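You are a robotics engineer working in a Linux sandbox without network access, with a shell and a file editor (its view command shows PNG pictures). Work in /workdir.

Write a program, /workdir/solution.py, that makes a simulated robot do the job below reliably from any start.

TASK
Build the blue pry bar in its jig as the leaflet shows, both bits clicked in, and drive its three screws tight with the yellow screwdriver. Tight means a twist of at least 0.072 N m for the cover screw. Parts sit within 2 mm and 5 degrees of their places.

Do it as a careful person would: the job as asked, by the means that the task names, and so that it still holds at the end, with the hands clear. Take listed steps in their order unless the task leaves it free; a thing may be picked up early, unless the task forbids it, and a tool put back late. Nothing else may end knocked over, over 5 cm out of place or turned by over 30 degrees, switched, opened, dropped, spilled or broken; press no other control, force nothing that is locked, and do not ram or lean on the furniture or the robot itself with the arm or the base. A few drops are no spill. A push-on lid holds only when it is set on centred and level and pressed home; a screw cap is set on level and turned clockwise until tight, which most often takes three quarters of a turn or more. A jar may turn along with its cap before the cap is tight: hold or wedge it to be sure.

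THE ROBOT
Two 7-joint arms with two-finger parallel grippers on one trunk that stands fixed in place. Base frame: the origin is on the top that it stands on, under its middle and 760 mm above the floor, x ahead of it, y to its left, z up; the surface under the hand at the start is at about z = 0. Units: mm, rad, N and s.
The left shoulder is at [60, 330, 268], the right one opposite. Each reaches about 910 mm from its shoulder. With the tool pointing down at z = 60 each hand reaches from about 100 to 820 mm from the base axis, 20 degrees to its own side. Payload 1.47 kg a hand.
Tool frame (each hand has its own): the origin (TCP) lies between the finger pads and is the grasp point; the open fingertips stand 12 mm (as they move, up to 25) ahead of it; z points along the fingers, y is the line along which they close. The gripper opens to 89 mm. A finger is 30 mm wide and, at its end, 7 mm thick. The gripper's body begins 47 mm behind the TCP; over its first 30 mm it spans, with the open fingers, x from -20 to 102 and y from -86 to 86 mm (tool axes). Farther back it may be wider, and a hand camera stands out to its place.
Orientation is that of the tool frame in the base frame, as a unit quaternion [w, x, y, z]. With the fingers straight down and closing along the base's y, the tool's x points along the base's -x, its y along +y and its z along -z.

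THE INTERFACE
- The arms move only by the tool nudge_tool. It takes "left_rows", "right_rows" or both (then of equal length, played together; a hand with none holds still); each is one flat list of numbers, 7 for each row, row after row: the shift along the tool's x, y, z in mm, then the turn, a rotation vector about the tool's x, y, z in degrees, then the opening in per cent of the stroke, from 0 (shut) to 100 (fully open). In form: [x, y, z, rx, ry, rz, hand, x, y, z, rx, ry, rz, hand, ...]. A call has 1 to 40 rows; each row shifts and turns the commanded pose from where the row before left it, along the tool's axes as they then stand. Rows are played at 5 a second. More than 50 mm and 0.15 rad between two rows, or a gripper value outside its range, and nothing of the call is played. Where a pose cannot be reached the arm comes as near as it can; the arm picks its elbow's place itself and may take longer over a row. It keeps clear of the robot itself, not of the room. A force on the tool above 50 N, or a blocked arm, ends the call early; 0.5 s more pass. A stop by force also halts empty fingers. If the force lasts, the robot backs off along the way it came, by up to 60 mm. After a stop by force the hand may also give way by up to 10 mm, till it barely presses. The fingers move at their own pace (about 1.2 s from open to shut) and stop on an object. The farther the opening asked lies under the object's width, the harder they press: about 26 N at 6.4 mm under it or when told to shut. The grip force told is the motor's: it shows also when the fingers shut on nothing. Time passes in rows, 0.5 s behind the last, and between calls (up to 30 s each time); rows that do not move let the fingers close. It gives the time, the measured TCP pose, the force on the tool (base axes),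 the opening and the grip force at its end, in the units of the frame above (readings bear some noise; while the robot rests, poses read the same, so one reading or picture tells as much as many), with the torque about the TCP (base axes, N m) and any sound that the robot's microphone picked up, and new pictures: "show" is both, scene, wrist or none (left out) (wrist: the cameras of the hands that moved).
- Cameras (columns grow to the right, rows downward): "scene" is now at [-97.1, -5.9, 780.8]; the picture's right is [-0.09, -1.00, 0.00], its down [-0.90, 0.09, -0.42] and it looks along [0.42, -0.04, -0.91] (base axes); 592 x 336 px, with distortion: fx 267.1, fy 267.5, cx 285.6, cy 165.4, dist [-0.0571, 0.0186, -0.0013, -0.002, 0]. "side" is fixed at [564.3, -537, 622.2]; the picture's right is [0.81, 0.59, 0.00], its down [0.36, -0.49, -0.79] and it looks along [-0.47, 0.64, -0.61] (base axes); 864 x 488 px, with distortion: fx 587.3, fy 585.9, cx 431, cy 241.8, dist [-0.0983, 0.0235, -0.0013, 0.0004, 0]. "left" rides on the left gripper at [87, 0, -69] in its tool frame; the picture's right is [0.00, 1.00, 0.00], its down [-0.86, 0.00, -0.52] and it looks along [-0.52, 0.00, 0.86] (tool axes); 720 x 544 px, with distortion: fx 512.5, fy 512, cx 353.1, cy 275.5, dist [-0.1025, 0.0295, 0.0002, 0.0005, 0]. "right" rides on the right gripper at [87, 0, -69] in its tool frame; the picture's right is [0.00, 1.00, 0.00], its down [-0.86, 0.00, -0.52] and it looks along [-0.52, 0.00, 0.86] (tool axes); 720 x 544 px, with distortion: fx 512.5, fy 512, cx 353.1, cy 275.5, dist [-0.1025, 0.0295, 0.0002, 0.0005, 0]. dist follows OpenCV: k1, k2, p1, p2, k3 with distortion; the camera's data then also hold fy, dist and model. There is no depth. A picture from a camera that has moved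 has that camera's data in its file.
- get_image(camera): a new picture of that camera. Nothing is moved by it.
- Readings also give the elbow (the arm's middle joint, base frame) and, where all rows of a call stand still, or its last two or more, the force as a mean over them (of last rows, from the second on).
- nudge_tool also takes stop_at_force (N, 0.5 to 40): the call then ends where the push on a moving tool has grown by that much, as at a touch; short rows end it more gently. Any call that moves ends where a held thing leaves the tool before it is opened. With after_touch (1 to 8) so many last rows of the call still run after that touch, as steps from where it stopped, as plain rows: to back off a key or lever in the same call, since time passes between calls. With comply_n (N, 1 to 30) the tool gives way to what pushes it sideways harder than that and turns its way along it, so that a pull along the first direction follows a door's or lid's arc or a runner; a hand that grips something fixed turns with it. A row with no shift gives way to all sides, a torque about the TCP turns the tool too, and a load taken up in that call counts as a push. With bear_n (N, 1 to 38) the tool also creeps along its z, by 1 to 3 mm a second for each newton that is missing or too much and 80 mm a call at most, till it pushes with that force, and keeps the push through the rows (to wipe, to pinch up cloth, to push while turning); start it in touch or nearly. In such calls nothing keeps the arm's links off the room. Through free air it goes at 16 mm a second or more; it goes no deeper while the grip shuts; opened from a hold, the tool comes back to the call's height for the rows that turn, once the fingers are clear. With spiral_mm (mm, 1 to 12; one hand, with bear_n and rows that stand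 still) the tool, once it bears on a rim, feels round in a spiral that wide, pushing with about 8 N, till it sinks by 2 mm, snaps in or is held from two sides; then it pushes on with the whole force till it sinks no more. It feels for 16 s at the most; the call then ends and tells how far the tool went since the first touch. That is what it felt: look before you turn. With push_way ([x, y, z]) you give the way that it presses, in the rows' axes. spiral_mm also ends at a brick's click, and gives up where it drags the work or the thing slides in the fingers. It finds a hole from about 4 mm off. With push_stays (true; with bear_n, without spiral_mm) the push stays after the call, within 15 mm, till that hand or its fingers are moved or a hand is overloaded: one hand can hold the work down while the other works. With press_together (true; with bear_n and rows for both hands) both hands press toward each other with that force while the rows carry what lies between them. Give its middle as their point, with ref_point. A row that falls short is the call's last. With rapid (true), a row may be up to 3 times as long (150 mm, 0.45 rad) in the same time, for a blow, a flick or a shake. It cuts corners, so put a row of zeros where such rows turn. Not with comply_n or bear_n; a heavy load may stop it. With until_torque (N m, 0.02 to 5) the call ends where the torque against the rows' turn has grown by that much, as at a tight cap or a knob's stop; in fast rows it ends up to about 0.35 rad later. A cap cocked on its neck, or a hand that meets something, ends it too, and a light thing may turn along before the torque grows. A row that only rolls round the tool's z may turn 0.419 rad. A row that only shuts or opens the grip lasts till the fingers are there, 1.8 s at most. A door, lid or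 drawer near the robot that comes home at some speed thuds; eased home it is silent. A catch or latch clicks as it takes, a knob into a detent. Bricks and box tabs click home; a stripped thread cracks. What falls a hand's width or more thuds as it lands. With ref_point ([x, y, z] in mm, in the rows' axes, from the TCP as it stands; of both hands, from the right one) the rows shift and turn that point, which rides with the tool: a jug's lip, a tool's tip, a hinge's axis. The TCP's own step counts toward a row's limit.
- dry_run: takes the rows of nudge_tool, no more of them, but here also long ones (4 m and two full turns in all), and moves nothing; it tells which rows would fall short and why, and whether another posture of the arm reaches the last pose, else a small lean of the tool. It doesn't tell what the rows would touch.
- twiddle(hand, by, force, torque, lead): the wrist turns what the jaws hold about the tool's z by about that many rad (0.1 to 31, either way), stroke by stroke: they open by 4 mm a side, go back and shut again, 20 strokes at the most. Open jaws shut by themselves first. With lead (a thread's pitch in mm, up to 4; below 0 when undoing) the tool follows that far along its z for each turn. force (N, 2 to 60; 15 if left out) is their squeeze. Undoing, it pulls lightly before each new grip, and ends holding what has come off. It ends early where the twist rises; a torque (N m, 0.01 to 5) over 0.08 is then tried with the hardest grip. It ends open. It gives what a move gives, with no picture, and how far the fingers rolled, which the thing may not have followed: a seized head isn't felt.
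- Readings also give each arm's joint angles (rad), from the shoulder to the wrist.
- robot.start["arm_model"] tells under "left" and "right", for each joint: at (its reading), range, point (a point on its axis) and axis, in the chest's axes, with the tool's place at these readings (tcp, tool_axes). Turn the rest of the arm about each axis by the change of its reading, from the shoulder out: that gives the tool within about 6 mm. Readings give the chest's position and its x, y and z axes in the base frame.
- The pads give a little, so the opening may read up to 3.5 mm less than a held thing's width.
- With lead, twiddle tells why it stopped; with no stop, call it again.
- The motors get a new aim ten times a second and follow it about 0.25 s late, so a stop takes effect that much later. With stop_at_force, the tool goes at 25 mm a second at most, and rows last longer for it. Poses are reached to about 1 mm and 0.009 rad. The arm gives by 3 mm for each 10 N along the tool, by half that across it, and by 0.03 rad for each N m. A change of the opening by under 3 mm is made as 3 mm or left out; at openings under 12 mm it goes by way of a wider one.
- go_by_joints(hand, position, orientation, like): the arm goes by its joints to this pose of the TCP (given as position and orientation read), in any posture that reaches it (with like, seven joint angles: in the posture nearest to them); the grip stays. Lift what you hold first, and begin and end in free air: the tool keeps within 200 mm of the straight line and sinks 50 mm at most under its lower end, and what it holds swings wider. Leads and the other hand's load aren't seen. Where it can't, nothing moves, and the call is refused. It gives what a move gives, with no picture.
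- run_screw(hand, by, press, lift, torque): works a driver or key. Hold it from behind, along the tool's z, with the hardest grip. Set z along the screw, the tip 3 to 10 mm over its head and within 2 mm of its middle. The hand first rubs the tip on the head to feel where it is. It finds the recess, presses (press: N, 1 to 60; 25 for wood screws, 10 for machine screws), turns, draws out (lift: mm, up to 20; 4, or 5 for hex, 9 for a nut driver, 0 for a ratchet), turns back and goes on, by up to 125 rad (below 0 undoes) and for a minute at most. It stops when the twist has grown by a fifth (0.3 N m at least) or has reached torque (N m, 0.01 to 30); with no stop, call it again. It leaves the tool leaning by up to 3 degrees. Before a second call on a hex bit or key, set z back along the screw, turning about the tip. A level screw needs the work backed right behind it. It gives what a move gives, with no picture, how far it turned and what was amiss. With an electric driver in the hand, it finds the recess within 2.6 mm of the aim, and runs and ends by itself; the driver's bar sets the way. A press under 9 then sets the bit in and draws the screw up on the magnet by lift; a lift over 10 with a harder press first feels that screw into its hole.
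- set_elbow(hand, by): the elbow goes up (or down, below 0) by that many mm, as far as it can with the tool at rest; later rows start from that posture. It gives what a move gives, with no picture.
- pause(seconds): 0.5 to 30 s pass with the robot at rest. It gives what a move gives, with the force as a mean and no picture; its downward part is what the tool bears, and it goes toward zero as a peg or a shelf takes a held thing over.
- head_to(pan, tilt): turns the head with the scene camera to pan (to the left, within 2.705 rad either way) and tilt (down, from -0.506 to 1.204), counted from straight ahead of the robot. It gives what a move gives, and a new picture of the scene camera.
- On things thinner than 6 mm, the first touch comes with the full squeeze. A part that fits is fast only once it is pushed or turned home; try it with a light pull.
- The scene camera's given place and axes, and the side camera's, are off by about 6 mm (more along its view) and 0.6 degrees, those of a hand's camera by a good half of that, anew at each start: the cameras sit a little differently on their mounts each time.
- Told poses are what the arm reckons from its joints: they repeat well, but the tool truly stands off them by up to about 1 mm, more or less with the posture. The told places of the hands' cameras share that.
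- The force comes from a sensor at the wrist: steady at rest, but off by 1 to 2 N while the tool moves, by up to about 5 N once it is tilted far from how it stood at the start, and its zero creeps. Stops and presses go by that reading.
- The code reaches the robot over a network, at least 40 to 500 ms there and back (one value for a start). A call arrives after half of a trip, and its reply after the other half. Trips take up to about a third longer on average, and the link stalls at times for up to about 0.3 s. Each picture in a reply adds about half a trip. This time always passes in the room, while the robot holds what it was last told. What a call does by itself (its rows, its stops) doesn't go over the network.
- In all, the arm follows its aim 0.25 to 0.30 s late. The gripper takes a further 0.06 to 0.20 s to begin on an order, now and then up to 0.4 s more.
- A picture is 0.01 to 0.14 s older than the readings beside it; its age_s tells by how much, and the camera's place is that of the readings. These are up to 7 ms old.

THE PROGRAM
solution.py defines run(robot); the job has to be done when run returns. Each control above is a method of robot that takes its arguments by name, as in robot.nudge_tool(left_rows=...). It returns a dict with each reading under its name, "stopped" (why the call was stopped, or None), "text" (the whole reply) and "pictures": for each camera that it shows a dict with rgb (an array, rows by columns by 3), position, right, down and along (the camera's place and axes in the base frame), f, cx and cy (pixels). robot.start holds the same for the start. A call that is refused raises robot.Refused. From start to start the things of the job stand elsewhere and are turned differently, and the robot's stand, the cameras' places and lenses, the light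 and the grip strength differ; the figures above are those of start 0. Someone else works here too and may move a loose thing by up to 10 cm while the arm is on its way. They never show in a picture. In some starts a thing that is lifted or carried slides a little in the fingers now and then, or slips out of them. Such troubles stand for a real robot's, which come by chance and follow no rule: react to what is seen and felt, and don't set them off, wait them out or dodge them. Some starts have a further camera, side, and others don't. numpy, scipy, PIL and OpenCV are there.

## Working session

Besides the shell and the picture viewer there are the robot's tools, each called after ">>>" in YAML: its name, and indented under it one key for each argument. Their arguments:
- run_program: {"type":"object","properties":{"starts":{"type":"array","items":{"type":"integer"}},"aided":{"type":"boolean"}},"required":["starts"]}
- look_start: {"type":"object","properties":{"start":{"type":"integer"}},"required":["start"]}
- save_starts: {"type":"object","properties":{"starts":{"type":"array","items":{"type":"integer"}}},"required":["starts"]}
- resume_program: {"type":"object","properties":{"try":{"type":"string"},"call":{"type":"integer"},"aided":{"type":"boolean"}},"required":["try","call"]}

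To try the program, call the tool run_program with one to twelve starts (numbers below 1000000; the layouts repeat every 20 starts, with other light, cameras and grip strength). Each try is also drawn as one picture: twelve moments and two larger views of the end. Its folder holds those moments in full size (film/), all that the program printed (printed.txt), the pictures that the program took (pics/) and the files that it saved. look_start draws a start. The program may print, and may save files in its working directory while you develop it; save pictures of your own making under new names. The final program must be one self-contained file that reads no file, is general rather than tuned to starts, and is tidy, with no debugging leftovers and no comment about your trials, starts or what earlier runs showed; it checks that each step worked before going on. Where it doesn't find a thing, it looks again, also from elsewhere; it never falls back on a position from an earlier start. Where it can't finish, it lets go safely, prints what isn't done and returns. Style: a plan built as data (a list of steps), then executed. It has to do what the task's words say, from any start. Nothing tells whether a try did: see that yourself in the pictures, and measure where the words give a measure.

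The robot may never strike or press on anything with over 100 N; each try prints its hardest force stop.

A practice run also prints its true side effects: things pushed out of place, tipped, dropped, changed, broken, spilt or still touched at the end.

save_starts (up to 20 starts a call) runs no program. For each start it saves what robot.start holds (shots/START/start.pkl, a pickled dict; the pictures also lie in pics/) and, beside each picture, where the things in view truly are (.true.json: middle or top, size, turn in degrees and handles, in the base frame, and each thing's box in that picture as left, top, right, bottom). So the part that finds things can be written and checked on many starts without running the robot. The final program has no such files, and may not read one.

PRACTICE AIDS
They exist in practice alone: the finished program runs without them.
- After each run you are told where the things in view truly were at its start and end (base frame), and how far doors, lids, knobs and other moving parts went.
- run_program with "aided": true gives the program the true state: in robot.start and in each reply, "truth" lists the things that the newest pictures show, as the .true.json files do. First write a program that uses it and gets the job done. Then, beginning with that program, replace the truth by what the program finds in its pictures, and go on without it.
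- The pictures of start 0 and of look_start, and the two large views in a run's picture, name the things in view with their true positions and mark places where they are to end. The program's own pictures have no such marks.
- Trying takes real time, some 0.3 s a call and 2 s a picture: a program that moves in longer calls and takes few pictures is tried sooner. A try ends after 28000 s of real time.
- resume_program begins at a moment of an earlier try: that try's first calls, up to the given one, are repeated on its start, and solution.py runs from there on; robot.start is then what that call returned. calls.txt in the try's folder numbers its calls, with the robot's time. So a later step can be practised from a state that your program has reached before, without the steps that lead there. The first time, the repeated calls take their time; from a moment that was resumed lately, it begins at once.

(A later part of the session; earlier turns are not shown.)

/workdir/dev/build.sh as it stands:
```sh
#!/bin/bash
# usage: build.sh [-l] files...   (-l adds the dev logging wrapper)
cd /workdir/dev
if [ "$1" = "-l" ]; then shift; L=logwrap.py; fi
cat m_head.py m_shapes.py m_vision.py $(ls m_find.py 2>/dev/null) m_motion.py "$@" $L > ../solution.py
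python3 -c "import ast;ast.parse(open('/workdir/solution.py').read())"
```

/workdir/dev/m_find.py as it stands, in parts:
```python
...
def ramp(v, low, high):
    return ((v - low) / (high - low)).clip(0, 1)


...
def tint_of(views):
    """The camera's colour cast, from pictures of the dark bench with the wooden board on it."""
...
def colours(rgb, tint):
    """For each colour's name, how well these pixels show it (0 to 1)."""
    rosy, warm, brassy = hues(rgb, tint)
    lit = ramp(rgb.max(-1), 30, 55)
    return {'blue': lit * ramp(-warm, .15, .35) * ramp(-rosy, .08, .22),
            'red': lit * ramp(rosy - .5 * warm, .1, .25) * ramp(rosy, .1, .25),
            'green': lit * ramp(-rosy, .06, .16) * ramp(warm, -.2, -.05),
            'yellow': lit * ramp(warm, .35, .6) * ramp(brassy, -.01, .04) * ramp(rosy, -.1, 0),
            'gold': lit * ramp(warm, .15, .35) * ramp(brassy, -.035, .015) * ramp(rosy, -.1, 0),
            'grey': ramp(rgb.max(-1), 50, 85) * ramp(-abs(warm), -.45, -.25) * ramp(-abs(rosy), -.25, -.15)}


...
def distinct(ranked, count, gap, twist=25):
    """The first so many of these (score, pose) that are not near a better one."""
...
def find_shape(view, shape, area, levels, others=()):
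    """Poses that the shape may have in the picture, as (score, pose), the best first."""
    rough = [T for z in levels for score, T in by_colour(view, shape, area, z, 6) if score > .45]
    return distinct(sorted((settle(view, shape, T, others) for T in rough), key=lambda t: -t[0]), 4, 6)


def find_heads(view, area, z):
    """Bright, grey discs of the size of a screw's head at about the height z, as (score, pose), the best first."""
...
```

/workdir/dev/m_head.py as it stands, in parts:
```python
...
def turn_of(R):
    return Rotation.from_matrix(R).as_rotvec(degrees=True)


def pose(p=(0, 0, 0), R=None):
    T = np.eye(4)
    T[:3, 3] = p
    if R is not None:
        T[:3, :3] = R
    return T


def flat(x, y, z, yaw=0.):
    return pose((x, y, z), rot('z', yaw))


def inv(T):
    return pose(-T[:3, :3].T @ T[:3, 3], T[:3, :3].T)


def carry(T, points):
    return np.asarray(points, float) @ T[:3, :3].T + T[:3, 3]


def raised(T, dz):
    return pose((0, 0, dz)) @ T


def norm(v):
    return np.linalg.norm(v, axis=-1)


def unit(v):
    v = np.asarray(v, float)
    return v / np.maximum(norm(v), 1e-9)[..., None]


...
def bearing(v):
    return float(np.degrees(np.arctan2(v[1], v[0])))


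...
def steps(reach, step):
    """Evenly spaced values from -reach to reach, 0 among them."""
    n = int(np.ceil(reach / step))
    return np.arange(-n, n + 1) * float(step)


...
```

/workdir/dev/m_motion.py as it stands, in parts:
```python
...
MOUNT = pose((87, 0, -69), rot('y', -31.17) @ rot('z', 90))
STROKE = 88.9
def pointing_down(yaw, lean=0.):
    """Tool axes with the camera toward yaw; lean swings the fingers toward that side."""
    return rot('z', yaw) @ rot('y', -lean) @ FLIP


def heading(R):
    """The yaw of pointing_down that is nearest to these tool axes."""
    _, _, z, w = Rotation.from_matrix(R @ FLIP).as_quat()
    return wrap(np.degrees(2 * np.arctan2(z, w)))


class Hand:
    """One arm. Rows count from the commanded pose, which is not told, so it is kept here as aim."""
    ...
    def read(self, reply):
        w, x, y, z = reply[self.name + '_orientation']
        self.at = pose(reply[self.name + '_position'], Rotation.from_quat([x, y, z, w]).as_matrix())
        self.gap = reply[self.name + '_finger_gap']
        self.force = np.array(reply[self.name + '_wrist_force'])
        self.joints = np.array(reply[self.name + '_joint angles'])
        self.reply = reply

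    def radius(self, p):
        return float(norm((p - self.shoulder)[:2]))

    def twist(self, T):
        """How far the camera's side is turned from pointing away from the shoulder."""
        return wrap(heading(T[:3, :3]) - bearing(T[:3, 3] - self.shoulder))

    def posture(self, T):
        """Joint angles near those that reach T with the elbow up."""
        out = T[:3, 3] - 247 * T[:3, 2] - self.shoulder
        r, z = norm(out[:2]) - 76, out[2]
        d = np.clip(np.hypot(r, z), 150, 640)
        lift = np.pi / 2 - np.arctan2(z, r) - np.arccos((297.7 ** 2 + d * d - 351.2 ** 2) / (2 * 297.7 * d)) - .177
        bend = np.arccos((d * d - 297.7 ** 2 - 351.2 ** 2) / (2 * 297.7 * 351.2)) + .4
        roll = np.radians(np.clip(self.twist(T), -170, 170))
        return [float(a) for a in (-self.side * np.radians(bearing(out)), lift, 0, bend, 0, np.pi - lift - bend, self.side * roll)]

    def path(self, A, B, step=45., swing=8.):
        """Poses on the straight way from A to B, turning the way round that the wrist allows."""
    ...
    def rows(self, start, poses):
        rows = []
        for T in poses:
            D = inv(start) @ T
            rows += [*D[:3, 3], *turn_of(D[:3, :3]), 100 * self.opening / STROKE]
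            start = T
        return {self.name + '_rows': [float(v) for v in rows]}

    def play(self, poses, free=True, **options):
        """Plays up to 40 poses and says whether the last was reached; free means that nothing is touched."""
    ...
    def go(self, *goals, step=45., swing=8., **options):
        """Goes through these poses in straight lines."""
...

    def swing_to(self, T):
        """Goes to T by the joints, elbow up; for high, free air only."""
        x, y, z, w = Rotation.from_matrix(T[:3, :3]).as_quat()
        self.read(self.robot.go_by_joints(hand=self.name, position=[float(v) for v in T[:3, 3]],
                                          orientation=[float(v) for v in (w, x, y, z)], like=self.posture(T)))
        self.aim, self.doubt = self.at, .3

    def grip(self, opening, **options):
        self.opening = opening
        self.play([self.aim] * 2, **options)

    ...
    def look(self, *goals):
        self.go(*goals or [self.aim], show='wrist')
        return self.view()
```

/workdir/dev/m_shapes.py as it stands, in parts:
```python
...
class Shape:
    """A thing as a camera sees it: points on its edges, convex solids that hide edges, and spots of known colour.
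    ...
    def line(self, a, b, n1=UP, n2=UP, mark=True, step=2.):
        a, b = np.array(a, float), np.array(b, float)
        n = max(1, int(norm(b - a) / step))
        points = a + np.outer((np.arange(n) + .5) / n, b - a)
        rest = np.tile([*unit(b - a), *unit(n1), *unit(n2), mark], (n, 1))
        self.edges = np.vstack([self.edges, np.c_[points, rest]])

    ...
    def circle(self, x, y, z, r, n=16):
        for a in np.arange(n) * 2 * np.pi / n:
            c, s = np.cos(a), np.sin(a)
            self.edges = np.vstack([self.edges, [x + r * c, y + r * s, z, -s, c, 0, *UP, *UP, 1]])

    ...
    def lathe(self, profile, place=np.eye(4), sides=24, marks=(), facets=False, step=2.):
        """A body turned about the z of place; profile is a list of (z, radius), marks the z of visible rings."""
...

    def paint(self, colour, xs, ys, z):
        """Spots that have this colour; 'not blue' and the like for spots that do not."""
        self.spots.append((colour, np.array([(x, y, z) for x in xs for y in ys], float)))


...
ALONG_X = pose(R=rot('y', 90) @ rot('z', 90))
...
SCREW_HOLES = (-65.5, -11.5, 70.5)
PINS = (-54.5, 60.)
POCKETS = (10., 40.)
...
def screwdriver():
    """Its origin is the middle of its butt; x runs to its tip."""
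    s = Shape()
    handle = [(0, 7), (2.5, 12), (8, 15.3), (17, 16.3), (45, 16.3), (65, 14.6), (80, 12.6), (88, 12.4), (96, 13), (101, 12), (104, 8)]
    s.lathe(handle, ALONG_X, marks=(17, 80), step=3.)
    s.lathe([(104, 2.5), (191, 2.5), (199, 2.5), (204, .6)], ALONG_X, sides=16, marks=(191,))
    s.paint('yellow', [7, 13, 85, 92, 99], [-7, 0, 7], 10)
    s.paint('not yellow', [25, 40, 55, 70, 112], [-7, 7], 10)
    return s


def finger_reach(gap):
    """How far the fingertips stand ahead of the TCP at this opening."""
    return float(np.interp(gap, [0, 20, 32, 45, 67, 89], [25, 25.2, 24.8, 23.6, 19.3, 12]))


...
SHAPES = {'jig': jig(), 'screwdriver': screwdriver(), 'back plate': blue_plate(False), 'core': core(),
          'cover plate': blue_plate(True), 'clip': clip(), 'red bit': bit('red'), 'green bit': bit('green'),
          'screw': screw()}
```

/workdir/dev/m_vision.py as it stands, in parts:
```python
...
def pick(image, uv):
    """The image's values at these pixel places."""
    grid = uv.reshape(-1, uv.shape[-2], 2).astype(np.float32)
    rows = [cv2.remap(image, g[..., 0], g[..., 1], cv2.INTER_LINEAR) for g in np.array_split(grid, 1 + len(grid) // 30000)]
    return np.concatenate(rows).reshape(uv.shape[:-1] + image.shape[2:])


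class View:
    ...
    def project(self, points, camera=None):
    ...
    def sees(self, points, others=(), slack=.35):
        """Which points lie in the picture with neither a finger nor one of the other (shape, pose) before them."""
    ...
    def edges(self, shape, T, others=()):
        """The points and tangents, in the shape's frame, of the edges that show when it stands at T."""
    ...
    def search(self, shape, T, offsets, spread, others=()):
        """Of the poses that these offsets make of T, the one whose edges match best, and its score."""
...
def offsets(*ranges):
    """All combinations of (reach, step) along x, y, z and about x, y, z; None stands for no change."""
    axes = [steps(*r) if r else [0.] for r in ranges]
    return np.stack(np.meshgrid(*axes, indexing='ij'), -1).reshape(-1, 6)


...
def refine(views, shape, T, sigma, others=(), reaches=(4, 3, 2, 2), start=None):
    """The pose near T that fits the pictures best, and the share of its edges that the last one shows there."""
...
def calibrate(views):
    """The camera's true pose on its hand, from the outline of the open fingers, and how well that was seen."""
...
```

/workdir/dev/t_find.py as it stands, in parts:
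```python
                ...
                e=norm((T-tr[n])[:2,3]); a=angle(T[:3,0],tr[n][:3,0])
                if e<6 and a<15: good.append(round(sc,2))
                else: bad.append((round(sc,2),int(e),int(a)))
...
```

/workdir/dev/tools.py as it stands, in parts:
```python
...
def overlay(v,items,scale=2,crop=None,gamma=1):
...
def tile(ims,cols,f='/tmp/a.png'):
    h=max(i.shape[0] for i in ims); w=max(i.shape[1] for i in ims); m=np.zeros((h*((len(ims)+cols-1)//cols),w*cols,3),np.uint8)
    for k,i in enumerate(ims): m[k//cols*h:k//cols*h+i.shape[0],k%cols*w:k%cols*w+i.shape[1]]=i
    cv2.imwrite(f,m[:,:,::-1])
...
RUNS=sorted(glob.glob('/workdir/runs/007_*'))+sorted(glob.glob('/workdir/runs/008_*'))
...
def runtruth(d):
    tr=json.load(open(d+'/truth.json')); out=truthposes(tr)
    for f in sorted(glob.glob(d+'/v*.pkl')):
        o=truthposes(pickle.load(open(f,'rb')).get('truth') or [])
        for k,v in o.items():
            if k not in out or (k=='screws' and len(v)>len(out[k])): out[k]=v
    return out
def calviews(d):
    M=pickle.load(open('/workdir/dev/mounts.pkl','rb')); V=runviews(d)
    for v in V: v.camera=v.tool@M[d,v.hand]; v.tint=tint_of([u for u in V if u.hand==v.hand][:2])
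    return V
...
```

View /tmp/a.png

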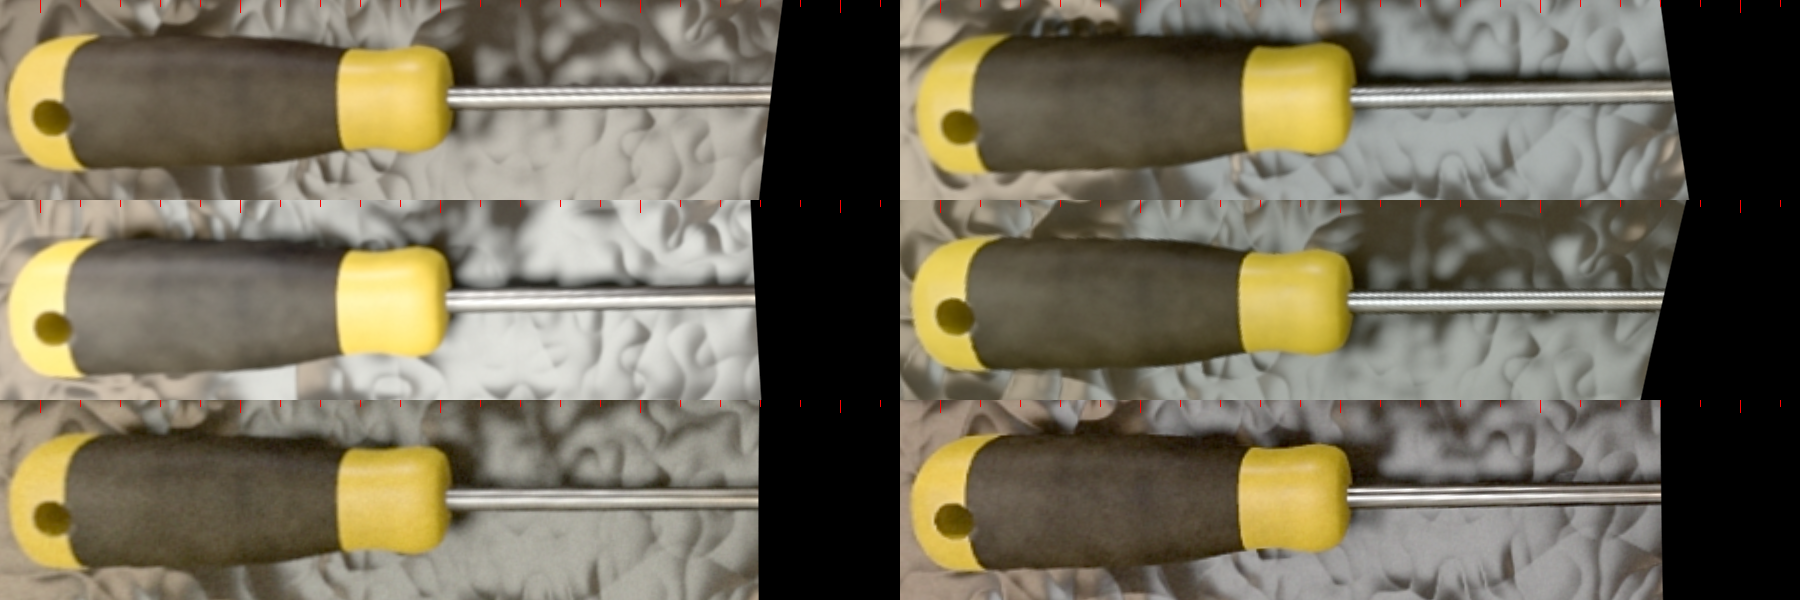

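```bash
cd /workdir; cat > /tmp/v.py <<'E'
exec(open('/workdir/dev/tools.py').read())
np.set_printoptions(suppress=True,precision=1,linewidth=220)
# mean picture of the driver from nearly above, aligned by fitting
S=SHAPES['screwdriver']; acc=[];accg=[]
g=np.stack(np.broadcast_arrays(np.arange(-10,215,.125)[None,:],np.arange(-22,22,.125)[:,None],0.),-1)
dz=[]
for d in RUNS:
    V=calviews(d); tr=runtruth(d); T=tr['screwdriver']; c=carry(T,[[0,0,0],[204,0,0]])
    vs=[v for v in V if v.hand=='right' and v.sees(c[:1])[0]]
    T1,q=refine(vs,S,T,[1,1,2,.01,1,1]); dz.append([*(inv(T)@T1)[:3,3],*turn_of((inv(T)@T1)[:3,:3]),q])
    for v in vs:
        off=v.camera[:3,3]-carry(T,[70,0,0])
        if v.sees(c).all() and norm(off[:2])<110:
            im=pick(v.rgb.astype(np.float32),v.project(carry(T1,g))); acc.append(im/im.mean())
print(np.round(np.median(dz,0),2).tolist(),len(acc))
m=np.mean(acc,0); im=(255*(m/m.max())**.7).astype(np.uint8)
for x in range(0,211,5): cv2.line(im,(int((x+10)*8),0),(int((x+10)*8),6+6*(x%10==0)+9*(x%50==0)),(255,0,0))
P=[(0, 7), (2.5, 12), (8, 15.3), (17, 16.3), (45, 16.3), (65, 14.6), (80, 12.6), (88, 12.4), (96, 13), (101, 12), (104, 8),(104, 2.5), (191, 2.5), (199, 2.5), (204, .6)]
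for x,r in P:
    for s in(-1,1): cv2.circle(im,(int((x+10)*8),int((22+s*r)*8)),2,(255,0,0),-1)
v=calviews(RUNS[7])[5]; T=runtruth(RUNS[7])['screwdriver']
tile([im,overlay(v,[(S,refine([v],S,T,[1,1,2,.01,1,1])[0])],1.2,(600,650)).transpose(1,0,2)[100:500]],1)
E
python3 /tmp/v.py
```

```text
[-0.56, 0.38, 0.93, -0.0, 0.08, -0.46, 0.64] 17
```

View /tmp/a.png

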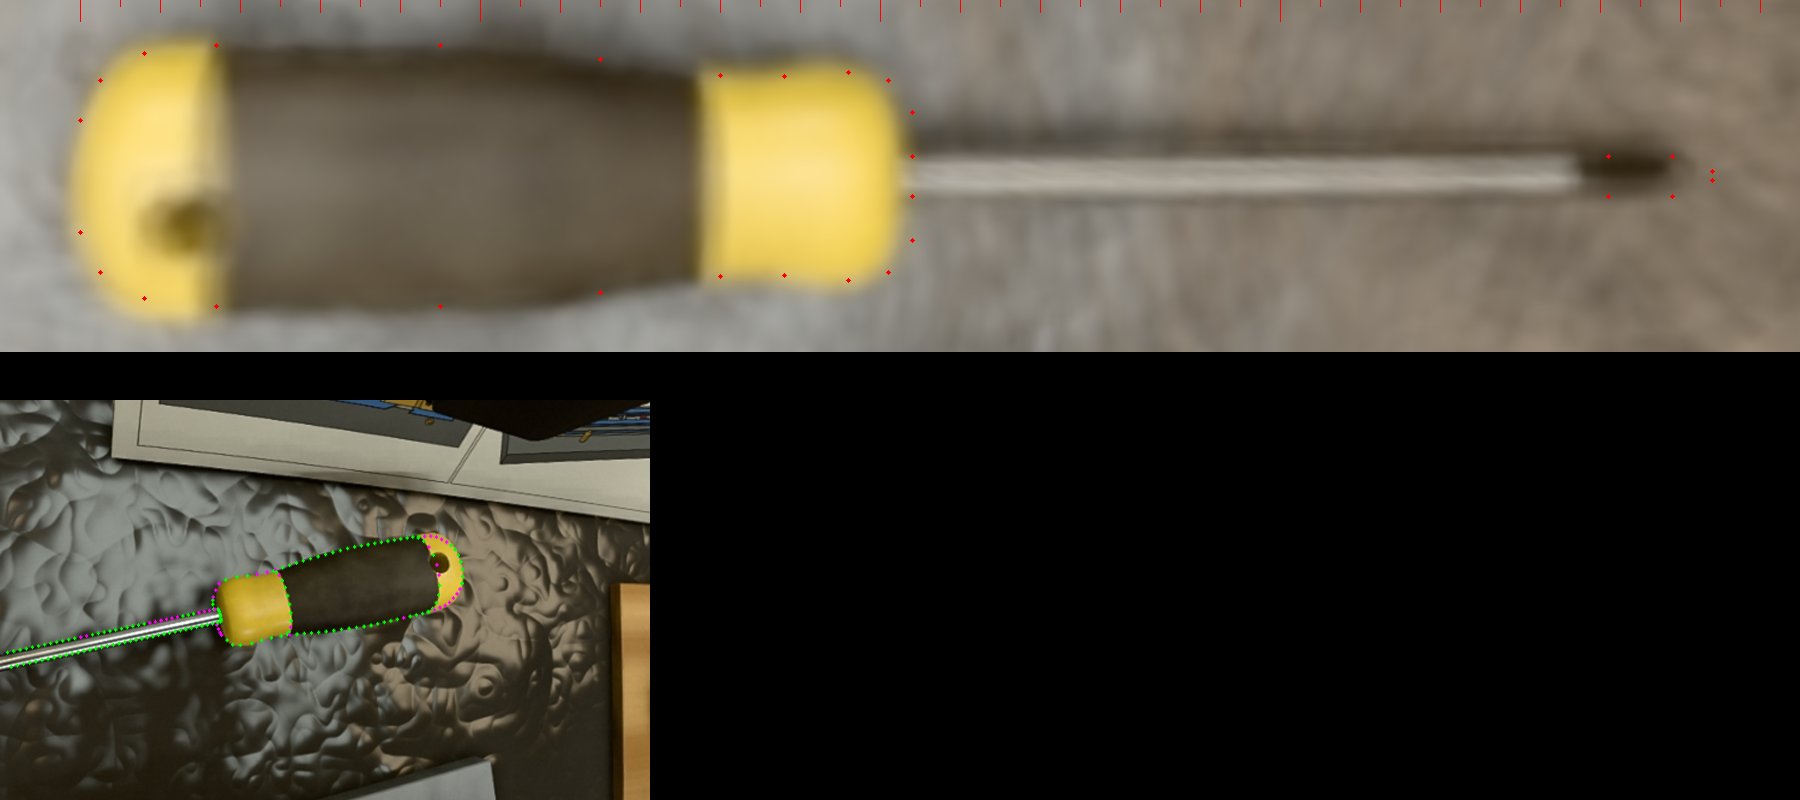

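```bash
cd /workdir/dev; python3 - <<'E'
s=open('m_shapes.py').read()
old=s[s.index("    handle = [(0, 7)"):s.index("    s.paint('yellow', [7, 13")]
new='''    handle = [(0, 4), (1.3, 8.5), (4, 13), (9, 16.3), (14, 17.2), (18.3, 16.9), (30, 16.4), (55, 16.4), (67, 15.2),
              (79.3, 13.5), (86, 13.2), (95, 13.8), (100, 12.5), (102.8, 9), (103.7, 3)]
    s.lathe(handle, ALONG_X, marks=(18.3, 79.3), step=3.)
    s.lathe([(103.7, 2.6), (188, 2.6), (198, 2.6), (203.5, .6)], ALONG_X, sides=16, marks=(188,))
'''
s=s.replace(old,new)
open('m_shapes.py','w').write(s)
s=open('m_find.py').read()
s=s.replace("ramp(brassy, -.01, .04) * ramp(rosy, -.1, 0)","ramp(brassy, .03, .08) * ramp(rosy, -.1, 0)").replace("ramp(brassy, -.035, .015)","ramp(brassy, -.035, .015)")
open('m_find.py','w').write(s)
s=open('t_find.py').read()
s=s.replace("if e<6 and a<15","if e<7 and a<15")
open('t_find.py','w').write(s)
E
export OMP_NUM_THREADS=1 OPENBLAS_NUM_THREADS=1; (python3 t_find.py 0 jig screwdriver clip screw > /tmp/o0 & python3 t_find.py 1 jig screwdriver clip screw > /tmp/o1; wait); paste /tmp/o0 /tmp/o1 | sed 's/0\././g; s/, /,/g; s/ [0-9.]*s//g'
```

```text
jig	jig
t0 [.97,.95,.94] bad [(.31,138,62)]	t1 [.97,.96,.22] bad [(.25,30,19)]
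t2 [.96] bad [(.31,220,24)]	t3 [.97,.97,.96] bad [(.29,203,14)]
t4 [.96,.8,.26] bad [(.29,13,10)]	t5 [.97,.95] bad [(.3,16,9)]
t6 [.94,.94] bad [(.31,136,21)]	t7 [.97,.96,.96] bad [(.32,159,44)]
t8 [.96,.96,.96] bad [(.35,8,178)]	t9 [.97,.96] bad [(.32,39,23)]
30 [.96,.92,.83] bad [(.24,163,130)]	31 [.97] bad [(.29,179,143)]
32 [.97] bad [(.28,99,2)]	33 [.96,.95,.95] bad [(.28,84,53)]
34 [.98,.97,.94] bad [(.32,171,2)]	35 [.96,.96] bad [(.28,190,106)]
36 [.97,.97,.95] bad [(.29,14,8)]	37 [.97,.96] bad [(.32,124,32)]
38 [.93] bad [(.32,152,106)]	39 [.97,.95,.93] bad [(.45,16,7)]
screwdriver	screwdriver
t0 [.81,.8,.8] bad [(.47,9,5)]	t1 [.86,.83,.62] bad [(.48,9,5)]
t2 [.91,.87,.5] bad [(.54,11,3)]	t3 [.83,.74,.72] bad [(.54,7,2)]
t4 [.86,.74] bad [(.45,14,7)]	t5 [.83,.65,.49] bad [(.45,7,2)]
t6 [.81,.73,.51] bad [(.34,99,174)]	t7 [.77,.73,.72] bad [(.48,8,3)]
t8 [.78,.73,.73] bad [(.54,7,4)]	t9 [.84,.75,.53] bad [(.5,8,4)]
30 [.77] bad [(.42,100,174)]	31 [.75,.71,.54] bad [(.47,14,6)]
32 [.83,.81] bad [(.5,8,3)]	33 [.79,.74,.67] bad [(.46,11,5)]
34 [.82,.77,.5] bad [(.56,7,3)]	35 [.83,.82,.69] bad [(.48,8,4)]
36 [.8,.74,.71] bad [(.47,10,6)]	37 [.8,.75,.73] bad [(.46,13,6)]
38 [.62,.56] bad [(.65,9,1)]	39 [.89,.75,.72] bad [(.57,7,3)]
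clip	clip
t0 [.97,.83] bad [(.64,11,178)]	t1 [.95,.91,.88] bad [(.65,15,178)]
t2 [.97,.95,.82] bad [(.68,12,178)]	t3 [.92,.6,.58] bad [(.75,11,0)]
t4 [.89,.88,.83] bad [(.54,18,178)]	t5 [.95,.92,.86] bad [(.64,17,179)]
t6 [.96,.95,.9] bad [(.6,13,179)]	t7 [.95,.83,.78] bad [(.62,11,178)]
t8 [.96,.94] bad [(.7,15,179)]	t9 [.92,.91,.88] bad [(.67,13,178)]
30 [.93,.92,.9] bad [(.61,11,177)]	31 [.95,.86,.85] bad [(.64,16,178)]
32 [.9,.89,.83] bad [(.58,9,177)]	33 [.96,.81,.78] bad [(.68,15,178)]
34 [.94,.9,.86] bad [(.68,12,178)]	35 [.95,.86,.77] bad [(.6,12,177)]
36 [.95,.67,.57] bad [(.78,10,0)]	37 [.94,.91,.86] bad [(.67,13,178)]
38 [.78,.43] bad [(.58,12,179)]	39 [.92,.57] bad [(.76,9,0)]
screw	screw
t0 [[.96,.76,.55,.42,.29,.27],[.8,.48,.45],[.87,.63,.44]] bad [(.68,182,-444),(.68,152,-504)]	t1 [[.76,.52,.28],[.56,.54,.49],[.78,.74,.4,.29]] bad [(.66,161,-90),(.6,94,-509)]
t2 [[.98,.89,.74,.46,.43,.22],[.84,.78,.62,.22],[.91,.89,.63,.4]] bad [(.74,154,-464),(.68,377,-332)]	t3 [[.87,.76,.39,.36],[.66,.61,.41],[.57,.43,.24]] bad [(.63,136,-482),(.62,202,50)]
t4 [[.62,.56,.22,.16],[.9,.72,.47,.29,.18],[.86,.77,.64,.2]] bad [(.54,253,-230),(.52,128,-502)]	t5 [[.87,.52,.49],[.81,.71,.19],[.75,.63,.39,.23]] bad [(.59,378,-337),(.58,154,-467)]
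t6 [[.86,.44,.29],[.88,.39,.26],[.65,.42,.25,.16]] bad [(.55,155,-475),(.55,134,-428)]	t7 [[.74,.45,.39],[.61,.49,.25],[.89,.63,.49,.44]] bad [(.65,85,-485),(.64,348,-482)]
t8 [[.91,.84,.35,.3],[.9,.87,.18],[.85,.81,.4]] bad [(.65,230,230),(.65,230,194)]	t9 [[.87,.78,.46,.27],[.96,.89,.88,.61],[.92,.83,.78,.49]] bad [(.74,411,179),(.66,231,232)]
30 [[.81,.51,.27],[.83,.51,.26],[.8,.51,.4]] bad [(.52,155,165),(.51,246,88)]	31 [[.96,.86,.47,.42],[.95,.7,.58,.21],[.83,.61]] bad [(.92,209,-42),(.71,173,-463)]
32 [[.91,.49,.4,.22],[.77,.44,.4,.2],[.74,.58]] bad [(.62,233,-292),(.55,333,-418)]	33 [[.89,.41,.32],[.67,.54,.36],[.8,.77,.49,.32]] bad [(.63,161,-39),(.6,183,-490)]
34 [[.88,.86,.71,.54],[.95,.82,.78,.44],[.98,.84,.7,.35,.27,.17]] bad [(.75,163,-40),(.74,183,-489)]	35 [[.74,.73,.62,.36,.24],[.87,.8,.5],[.92,.75,.51,.24]] bad [(.78,126,-445),(.62,115,-501)]
36 [[.6,.59,.56],[.89,.82,.28],[.97,.95,.83,.31,.29]] bad [(.65,118,-431),(.64,158,-434)]	37 [[.87,.71,.49,.25],[.87,.8,.55,.45],[.88,.61,.37]] bad [(.71,375,-336),(.71,152,-466)]
38 [[.85,.52,.27,.16],[.94,.39,.19],[.83,.42,.38]] bad [(.63,313,181),(.6,231,235)]	39 [[.78,.18],[.94,.42,.37],[.92,.42]] bad [(.61,85,-483),(.52,348,-481)]
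```

```bash
cd /workdir/dev
python3 - <<'E'
s=open('m_shapes.py').read()
s=s.replace('''    def paint(self, colour''','''    def add(self, other, T):
        """Takes in the edges and solids of another shape that stands at T."""
        turned = (other.edges[:, 3:12].reshape(-1, 3) @ T[:3, :3].T).reshape(-1, 9)
        self.edges = np.vstack([self.edges, np.c_[carry(T, other.edges[:, :3]), turned, other.edges[:, 12]]])
        self.solids += [planes @ inv(T) for planes in other.solids]
        self.corners = np.vstack([self.corners, carry(T, other.corners)])

    def paint(self, colour''')
open('m_shapes.py','w').write(s)
s=open('m_motion.py').read()
s=s.replace('''    def posture(self, T):''','''    def room(self, *poses):
        """About how many mm the arm has to spare at the worst of these poses."""
        wrists = [T[:3, 3] - 247 * T[:3, 2] for T in poses]
        return min(min(self.radius(T[:3, 3]) - 215, 715 - self.radius(w), 2 * (168 - abs(self.twist(T))),
                       640 - np.hypot(self.radius(w) - 76, w[2] - self.shoulder[2])) for T, w in zip(poses, wrists))

    def posture(self, T):''')
s=s.replace('''    def swing_to(self, T):''','''    def feel(self, goal, force, step=1.2):
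        """Goes slowly toward goal until it touches something; gives how many mm short it stopped."""
        self.play((self.path(self.aim, goal, step) + [goal])[-40:], False, stop_at_force=force)
        return float(norm(self.aim[:3, 3] - goal[:3, 3]))

    def swing_to(self, T):''')
open('m_motion.py','w').write(s)
E
cat > m_job.py <<'E'


# ---------------------------------------------------------------- the job

class Part:
    """How a part is handled.

    seat: its pose in the bar's frame; onto: the thing that it is lined up with; hold: where the fingertips go, in
    its own frame; width: what they grip; drop: how far over its seat it is let go; lead: how far over its seat it
    may first touch.
    """

    def __init__(self, kind, seat, onto, hold, width, drop, lead):
        self.kind, self.shape, self.seat, self.onto = kind, SHAPES[kind], seat, onto
        self.hold, self.width, self.drop, self.lead = hold, width, drop, lead

    def grasp(self, yaw):
        return pose((self.hold[0], 0, self.hold[1] + finger_reach(self.width)), pointing_down(yaw))


PARTS = {
    'back plate': Part('back plate', flat(0, 0, 0), 'jig', (0, -1.5), 22, 0., 7.5),
    'core': Part('core', flat(0, 0, 3), 'back plate', (8, 1), 22, 0., 12),
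    'red bit': Part('red bit', flat(POCKETS[0], 0, 7.2), 'core', (-3, -2), 7.3, 4.2, 5),
    'green bit': Part('green bit', flat(POCKETS[1], 0, 7.2, 180), 'core', (-3, -2), 7.3, 4.2, 5),
    'cover plate': Part('cover plate', flat(0, 0, 9), 'core', (0, -1.5), 22, 2., 6),
    'clip': Part('clip', flat(PINS[0], 0, 12), 'cover plate', (14, 1), 12, 0., 3),
    'rear screw': Part('screw', flat(SCREW_HOLES[0], 0, 3), 'cover plate', (0, 11), 9, 3., 10.5),
    'middle screw': Part('screw', flat(SCREW_HOLES[1], 0, 3), 'cover plate', (0, 11), 9, 3., 9),
    'front screw': Part('screw', flat(SCREW_HOLES[2], 0, 3), 'cover plate', (0, 11), 9, 3., 9),
}
BAR = pose((-13.4, 0, 22))
BENCH = (60, 420, -520, 380)
LEVELS = {'jig': [0], 'screwdriver': [15.5]}
TRAVEL = 105.


def at_height(T, z):
    return raised(T, z - T[2, 3])


def levelled(T):
    return flat(*T[:3, 3], bearing(T[:3, 0]))


def around(T, reach):
    return (T[0, 3] - reach, min(T[0, 3] + reach, BENCH[1]), T[1, 3] - reach, T[1, 3] + reach)


class Job:
    def __init__(self, robot):
        self.robot = robot
        self.left, self.right = Hand(robot, 'left'), Hand(robot, 'right')
        self.hand, self.surveyed = None, []
        self.jig, self.built = None, {}

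    # ---- hands

    def park(self, hand):
        hand.go(at_height(hand.aim, max(hand.aim[2, 3], 260)))
        hand.swing_to(pose(hand.shoulder + [78, 290 * hand.side, 62], pointing_down(75 * hand.side)))

    def use(self, hand):
        """Parks the other hand and brings this one over the bench."""
        if hand is self.hand:
            return
        self.park(self.left if hand is self.right else self.right)
        self.hand = hand
        hand.go(at_height(hand.aim, max(hand.aim[2, 3], 330)))
        hand.swing_to(pose((290, 100 * hand.side, 320), pointing_down(180, 25)))
        if hand.mount is MOUNT:
            self.survey()

    def travel(self, T):
        """Poses that lead to T over everything on the bench."""
        aim = self.hand.aim
        return at_height(aim, max(aim[2, 3], TRAVEL)), at_height(T, max(T[2, 3], TRAVEL)), T

    # ---- looking

    def survey(self):
        hand = self.hand
        hand.opening = STROKE
        hand.go(at_height(hand.aim, max(hand.aim[2, 3], 200)))
        views = [hand.look(pose((290, y * hand.side - 35, 320), pointing_down(180, 25))) for y in (210, 30, -150)]
        if hand.mount is MOUNT:
            hand.mount, share = calibrate(views)
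            hand.tint = tint_of(views)
            dbg('calibrated', hand.name, share, inv(MOUNT) @ hand.mount)
            for view in views:
                view.camera, view.tint = view.tool @ hand.mount, hand.tint
        self.surveyed = views

    def assembly(self):
        """The jig with all that is in it, as one shape."""
        shape = Shape()
        shape.spots = SHAPES['jig'].spots
        shape.add(SHAPES['jig'], np.eye(4))
        for name, T in self.built.items():
            shape.add(PARTS[name].shape, T)
        return shape

    def candidates(self, kind, views, area, others=()):
        if kind == 'screw':
            found = [f for view in views for f in find_heads(view, area, 21)]
        else:
            shape = self.assembly() if kind == 'jig' else SHAPES[kind]
            found = [f for view in views for f in find_shape(view, shape, area, LEVELS.get(kind, [13]), others)]
        return distinct(sorted(found, key=lambda f: -f[0]), 8, 6)

    def find_jig(self):
        self.use(self.right)
        score, T = self.candidates('jig', self.surveyed, BENCH)[0]
        self.jig = at_height(levelled(T), 0)
        dbg('jig', score, T)

    def see_work(self, view, onto, others=()):
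        """Finds the jig again near its last place; gives the bar's frame as the thing onto shows it."""
        whole = self.assembly()
        T = view.search(whole, self.jig, offsets((4, .7), (4, .7), None, None, None, (1.5, .5)), 2, others)[0]
        self.jig, share = refine([view], whole, T, (3, 3, 1.5, .2, .2, 2), others)
        dbg('  jig', share, self.jig)
        if onto == 'jig':
            return self.jig @ BAR
        rest = [(SHAPES['jig'], self.jig)] + [(PARTS[n].shape, self.jig @ T) for n, T in self.built.items() if n != onto]
        T, share = refine([view], PARTS[onto].shape, self.jig @ self.built[onto], (.7, .7, .3, .1, .1, .5), [*others, *rest], (3, 2, 2))
        self.built[onto] = inv(self.jig) @ T
        dbg('  onto', share, inv(BAR) @ self.built[onto])
        return T @ inv(PARTS[onto].seat)

    # ---- parts

    def choose(self, part, T):
        """The hand and the grasp, in the part's frame, that serve best for taking it at T and setting it in."""
        seat = self.jig @ BAR @ part.seat
        ways = [(hand, part.grasp(yaw)) for hand in (self.left, self.right) for yaw in (0, 180)]
        return max(ways, key=lambda w: min(w[0].room(T @ w[1], seat @ w[1]), 45) + 10 * (w[0] is self.hand))

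    def take(self, name):
        part = PARTS[name]
        found = self.candidates(part.kind, self.surveyed, BENCH)
        if part.kind == 'screw':
            found = [f for f in found if all(norm((f[1] - U)[:2, 3]) > 12 for U in self.used)]
        score, T = found[0]
        if part.kind == 'screw':
            T = flat(*T[:3, 3], 90)
        dbg(name, 'survey', score, T)
        hand, grasp = self.choose(part, T)
        self.use(hand)
        dbg('  hand', hand.name, heading((T @ grasp)[:3, :3]), hand.room(T @ grasp, self.jig @ BAR @ part.seat @ grasp))
        hand.opening = STROKE
        vantages = [at_height(levelled(T) @ grasp @ pose((10 if part.width > 20 else -30, y, 0)), TRAVEL) for y in (-40, 40)]
        first = hand.look(*self.travel(max(vantages, key=hand.room)))
        found = self.candidates(part.kind, [first], around(T, 110))
        if part.kind == 'screw':
            found = sorted(found, key=lambda f: norm((f[1] - T)[:2, 3]))
            found = [(s, flat(*F[:3, 3], 90)) for s, F in found]
        score, T = found[0]
        dbg('  first', score, T)
        hand.opening = part.width + 20
        second = hand.look(raised(levelled(T) @ grasp, 35))
        sight = unit(first.camera[:3, 3] - T[:3, 3])
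        tries = [refine([first, second], part.shape, pose(sight * d) @ T, (3, 3, 3, 1, .01, 3) if part.kind != 'screw' else (3, 3, 3, .01, .01, .01)) for d in steps(8, 2)]
        T, share = max(tries, key=lambda t: t[1])
        dbg('  second', share, T)
        self.used.append(T)
        T = levelled(T)
        hand.opening = part.width + 10
        hand.go(raised(T @ grasp, 14))
        short = hand.feel(T @ grasp, 4)
        held = inv(hand.at) @ T
        hand.grip(0, free=False)
        dbg('  gripped', short, hand.gap, hand.force, inv(grasp @ held))
        hand.go(raised(hand.aim, 15), step=5)
        held[1, 3] = 0
        return held

    def see_held(self, view, part, held):
        T = view.search(part.shape, view.tool @ held, offsets((3, .4), None, None, None, None, None), 2)[0]
        T, share = refine([view], part.shape, T, (3, .5, .5, .5, 1, 1) if part.kind != 'screw' else (1, 1, .3, .5, .5, .01))
        dbg('  held', share, inv(held) @ inv(view.tool) @ T, self.hand.gap)
        return inv(view.tool) @ T

    def set_in(self, name, held):
        part, hand = PARTS[name], self.hand
        goal = self.jig @ BAR @ part.seat @ inv(held)
        peeks = [raised(goal @ pose((0, y, 0)), 40) for y in (-38, 38)]
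        view = hand.look(*self.travel(max(peeks, key=hand.room)))
        held = self.see_held(view, part, held)
        bar = self.see_work(view, part.onto, [(part.shape, view.tool @ held)])
        goal = bar @ part.seat @ inv(held)
        view = hand.look(raised(goal, 40), raised(goal, part.lead + 4))
        dbg('  hover off', inv(raised(goal, part.lead + 4)) @ hand.at)
        short = hand.feel(raised(goal, part.drop - 1), 3.5)
        dbg('  short', short, hand.force, hand.reply['stopped'], inv(goal) @ hand.at)
        hand.grip(part.width + 8, free=False, show='wrist')
        hand.go(raised(hand.aim, 20), step=7)
        hand.opening = STROKE
        view = hand.look(raised(goal, 55))
        self.built[name] = inv(self.jig) @ bar @ part.seat
        self.see_work(view, part.onto)
        rest = [(SHAPES['jig'], self.jig)] + [(PARTS[n].shape, self.jig @ T) for n, T in self.built.items() if n != name]
        T, share = refine([view], part.shape, self.jig @ self.built[name], (1, 1, 2, 1, 1, 2), rest)
        dbg('  placed', share, inv(self.jig @ self.built[name]) @ T)

    def fit(self, name):
        self.set_in(name, self.take(name))


def dbg(*items):
    def text(v):
        if isinstance(v, np.ndarray) and v.shape == (4, 4):
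            return '[%s|%s]' % (' '.join('%.1f' % x for x in v[:3, 3]), ' '.join('%.1f' % x for x in Rotation.from_matrix(v[:3, :3]).as_euler('xyz', degrees=True)))
        return '%.2f' % v if isinstance(v, float) else str(v)
    print('#%d' % LOG.n, *map(text, items))


def run(robot):
    job = Job(robot)
    job.used = []
    job.find_jig()
    for name in ('back plate', 'core', 'red bit', 'green bit'):
        job.fit(name)
E
./build.sh -l m_job.py
```

```text
(no output)
```

>>> run_program:
  starts: [5]

```text
start 5: the program crashed; ended at 51 s after 23 calls; force stops 0; side effects: pb back is still touched; picture: runs/009_start5/film.png
truly, at the start (base frame, mm): pry bar jig middle [210.0, -197.0, 15.0], turned -84.0 degrees; pry bar back plate middle [254.0, 70.0, 24.0], turned -90.0 degrees; pry bar core middle [296.0, 65.0, 19.0], turned -90.0 degrees; pry bar cover plate middle [338.0, 71.0, 17.0], turned -90.0 degrees; pocket clip middle [212.0, 139.0, 19.0], turned -90.0 degrees; red banded bit middle [212.0, 85.0, 19.0], turned -90.0 degrees; green banded bit middle [212.0, 54.0, 19.0], turned -90.0 degrees; cover screw middle [212.0, 21.0, 18.0], turned -90.0 degrees; cover screw middle [212.0, -7.0, 18.0], turned -90.0 degrees; cover screw middle [212.0, -35.0, 18.0], turned -90.0 degrees; steel parts dish middle [360.0, 305.0, 21.0], turned -90.0 degrees; parts board middle [275.0, 65.0, 11.0], turned -90.0 degrees; pry bar leaflet middle [475.0, -100.0, 133.0], turned -90.0 degrees; wallet middle [660.0, 70.0, 9.0], turned -83.0 degrees; cross screwdriver middle [336.0, -262.0, 15.0], turned -90.0 degrees; polishing cloth middle [630.0, 331.0, 1.0], its own corners [[524.0, 431.0, 1.0], [527.0, 237.0, 1.0], [724.0, 237.0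, 2.0], [722.0, 432.0, 2.0]], 100% lying open
truly, at the end (base frame, mm): pry bar jig middle [210.0, -197.0, 15.0], turned -84.0 degrees; pry bar back plate middle [177.0, -176.0, 89.0], turned -84.0 degrees; pry bar core middle [296.0, 65.0, 19.0], turned -90.0 degrees; pry bar cover plate middle [338.0, 71.0, 17.0], turned -90.0 degrees; pocket clip middle [212.0, 139.0, 19.0], turned -90.0 degrees; red banded bit middle [212.0, 85.0, 19.0], turned -90.0 degrees; green banded bit middle [212.0, 54.0, 19.0], turned -90.0 degrees; cover screw middle [212.0, 21.0, 18.0], turned -90.0 degrees; cover screw middle [212.0, -7.0, 18.0], turned -90.0 degrees; cover screw middle [212.0, -35.0, 18.0], turned -90.0 degrees; cross screwdriver middle [336.0, -262.0, 15.0], turned -90.0 degrees; parts board middle [275.0, 65.0, 11.0], turned -90.0 degrees; pry bar leaflet middle [475.0, -100.0, 133.0], turned -90.0 degrees; cross screwdriver middle [304.0, -485.0, 11.0], turned 3.0 degrees; left cross screw middle [276.0, -664.0, 18.0], turned -84.0 degrees; magnetic bit handle middle [294.0, -585.0, 11.0], turned 1.0 degrees
truly, parts that move: calliper slide slides from 0 (shut) to 100 (open) mm: -0 at the start, -0 to -0 on the way, -0 at the end
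#8 calibrated right 0.86 [2.5 0.4 -4.7|0.0 0.0 0.0]
#8 jig 0.97 [211.4 -198.3 0.5|-0.7 -0.2 -83.6]
#8 back plate survey 0.96 [256.0 69.9 14.1|0.0 0.3 -90.1]
#16 calibrated left 0.79 [4.3 1.4 3.6|0.0 0.1 0.0]
#16   hand left -90.07 110.75
#17   first 0.86 [254.3 70.3 16.1|-0.2 -0.1 -90.2]
#18   second 0.86 [254.2 70.5 16.1|-0.2 -0.1 -90.4]
#21   gripped 0.00 21.80 [-0.2  0.1 -0.1] [0.3 0.6 -0.6|0.0 -0.2 0.2]
Traceback (most recent call last):
  File "solution.py", line 1017, in run
    _run0(r)
    ~~~~~^^^
  File "solution.py", line 982, in run
    job.fit(name)
    ~~~~~~~^^^^^^
  File "solution.py", line 966, in fit
    self.set_in(name, self.take(name))
    ~~~~~~~~~~~^^^^^^^^^^^^^^^^^^^^^^^
  File "solution.py", line 947, in set_in
    view = hand.look(*self.travel(max(peeks, key=hand.room)))
  File "solution.py", line 758, in look
    self.go(*goals or [self.aim], show='wrist')
    ~~~~~~~^^^^^^^^^^^^^^^^^^^^^^^^^^^^^^^^^^^^
  File "solution.py", line 736, in go
    raise Trouble(f'the {self.name} hand stopped short: {self.reply["stopped"] or "out of reach"}')
<run_path>.Trouble: the left hand stopped short: out of reach
```

```bash
cd /workdir/runs/009_start5; grep -n -A12 '^#23' replies.txt | cut -c1-400; grep -A8 '^#21' replies.txt | cut -c1-200
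```

```text
495:#23 nudge_tool {'left_rows': '11 rows, last [0.0, 0.0, 0.0, 0.0, 0.0, 0.0, 0.0]', 'show': 'wrist'}
496-time_s: 50.9
497-left_position: [176.5, -176.4, 104.2]
498-left_orientation: [-0.001, 0.744, -0.668, -0.001]
499-left_wrist_force: [-0.2, 0.2, -0.9]
500-left_wrist_torque: [-0.04, -0.04, 0.02]
501-left_finger_gap: 21.8
502-left_grip_force: 28.6
503-left_joint angles: [1.229, 0.321, 0.124, 2.009, -0.054, 0.817, -0.082]
504-left_elbow: [102.1, 194.1, 530.0]
505-left hand out of reach, approached as far as the arm can: row 9 (row 9: the arm would meet the other arm; short by 15.0 mm and 0.0 rad)
506-right_position: [138.2, -620.1, 330.1]
507-right_orientation: [0.002, 0.793, -0.609, 0.0]
#21 nudge_tool {'left_rows': '2 rows, last [0.0, 0.0, 0.0, 0.0, 0.0, 0.0, 0.0]'}
time_s: 46.8
left_position: [254.7, 70.3, 39.0]
left_orientation: [-0.001, -0.703, 0.711, -0.001]
left_wrist_force: [-0.2, 0.1, -0.1]
left_mean force: [-0.21, 0.18, 0.09]
left_wrist_torque: [-0.03, -0.04, 0.02]
left_finger_gap: 21.8
left_grip_force: 28.1
```

```bash
cd /workdir/dev; grep -A14 '^#23' ../runs/009_start5/replies.txt | grep right_; cat > x_reach.py <<'E'


def run(robot):
    import re
    L, R = Hand(robot, 'left'), Hand(robot, 'right')
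    for h in (L, R):
        h.go(raised(h.aim, max(0, 340 - h.aim[2, 3])))
    R.swing_to(pose((250, -700, 330), pointing_down(-62)))
    print(R.reply['right_elbow'])
    L.swing_to(pose((300, 0, 250), pointing_down(-50)))
    def limit(base, out, z, rel, gap):
        L.opening = gap
        yaw = out + rel
        at = lambda r: pose((*(base[:2] + r * np.array([np.cos(np.radians(out)), np.sin(np.radians(out))])), z), pointing_down(yaw))
        first = L.path(L.aim, at(290), 200, 30)
        rs = np.arange(290, 60, -8)
        text = robot.dry_run(**L.rows(L.aim, first + [at(r) for r in rs]))['text']
        m = re.search(r'row (\d+)', text)
        if not m: return 0
        k = int(m.group(1)) - len(first) - 1
        return int(rs[k - 1]) if k > 0 else -1
    for gap in (30, 88.9):
      for z in (45, 105, 210):
        print('other', gap, z, [limit(R.shoulder, 55, z, rel, gap) for rel in (0, -45, -90, -120, -150, -180, -210, -240)])
        print('own  ', gap, z, [limit(L.shoulder, -45, z, rel, gap) for rel in (0, 30, 60, 90, 120, 150, -60, -120)])
E
./build.sh -l x_reach.py
```

```text
right_position: [138.2, -620.1, 330.1]
right_orientation: [0.002, 0.793, -0.609, 0.0]
right_wrist_force: [0.4, 0.0, -0.1]
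right_wrist_torque: [0.0, 0.04, 0.0]
```

>>> run_program:
  starts: [5]

```text
start 5: the program ran to its end; ended at 18 s after 100 calls; force stops 0; side effects: none; picture: runs/010_start5/film.png
truly, at the start (base frame, mm): pry bar jig middle [210.0, -197.0, 15.0], turned -84.0 degrees; pry bar back plate middle [254.0, 70.0, 24.0], turned -90.0 degrees; pry bar core middle [296.0, 65.0, 19.0], turned -90.0 degrees; pry bar cover plate middle [338.0, 71.0, 17.0], turned -90.0 degrees; pocket clip middle [212.0, 139.0, 19.0], turned -90.0 degrees; red banded bit middle [212.0, 85.0, 19.0], turned -90.0 degrees; green banded bit middle [212.0, 54.0, 19.0], turned -90.0 degrees; cover screw middle [212.0, 21.0, 18.0], turned -90.0 degrees; cover screw middle [212.0, -7.0, 18.0], turned -90.0 degrees; cover screw middle [212.0, -35.0, 18.0], turned -90.0 degrees; steel parts dish middle [360.0, 305.0, 21.0], turned -90.0 degrees; parts board middle [275.0, 65.0, 11.0], turned -90.0 degrees; pry bar leaflet middle [475.0, -100.0, 133.0], turned -90.0 degrees; wallet middle [660.0, 70.0, 9.0], turned -83.0 degrees; cross screwdriver middle [336.0, -262.0, 15.0], turned -90.0 degrees; polishing cloth middle [630.0, 331.0, 1.0], its own corners [[524.0, 431.0, 1.0], [527.0, 237.0, 1.0], [724.0, 237.0, 2.0], [722.0, 432.0, 2.0]], 100% lying open
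truly, at the end (base frame, mm): pry bar jig middle [210.0, -197.0, 15.0], turned -84.0 degrees; pry bar back plate middle [254.0, 70.0, 24.0], turned -90.0 degrees; pry bar core middle [296.0, 65.0, 19.0], turned -90.0 degrees; pry bar cover plate middle [338.0, 71.0, 17.0], turned -90.0 degrees; pocket clip middle [212.0, 139.0, 19.0], turned -90.0 degrees; red banded bit middle [212.0, 85.0, 19.0], turned -90.0 degrees; green banded bit middle [212.0, 54.0, 19.0], turned -90.0 degrees; cover screw middle [212.0, 21.0, 18.0], turned -90.0 degrees; cover screw middle [212.0, -7.0, 18.0], turned -90.0 degrees; cover screw middle [212.0, -35.0, 18.0], turned -90.0 degrees; parts board middle [275.0, 65.0, 11.0], turned -90.0 degrees; pry bar leaflet middle [475.0, -100.0, 133.0], turned -90.0 degrees; left slotted screw middle [281.0, -712.0, 17.0], turned -84.0 degrees; right cross screw middle [279.0, -688.0, 18.0], turned -84.0 degrees; left cross screw middle [276.0, -664.0, 18.0], turned -84.0 degrees; right slotted screw middle [284.0, -736.0, 17.0], turned -84.0 degrees
[56.1, -321.2, 565.9]
other 30 45 [170, 170, 170, 162, 162, 178, 162, 162]
own   30 45 [178, 194, 186, 186, 194, 194, 170, 170]
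other 30 105 [170, 178, 178, 170, 170, 178, 170, 170]
own   30 105 [138, 138, 138, 154, 138, 178, 138, 138]
other 30 210 [186, 194, 210, 186, 234, 234, 178, 210]
own   30 210 [122, 114, 146, 154, 130, 154, 138, 146]
other 88.9 45 [170, 170, 170, 162, 162, 178, 162, 162]
own   88.9 45 [178, 194, 186, 186, 194, 194, 170, 170]
other 88.9 105 [170, 178, 178, 170, 170, 178, 170, 170]
own   88.9 105 [138, 138, 138, 154, 138, 178, 138, 138]
other 88.9 210 [186, 194, 210, 186, 234, 234, 178, 210]
own   88.9 210 [122, 114, 146, 154, 130, 154, 138, 146]
```

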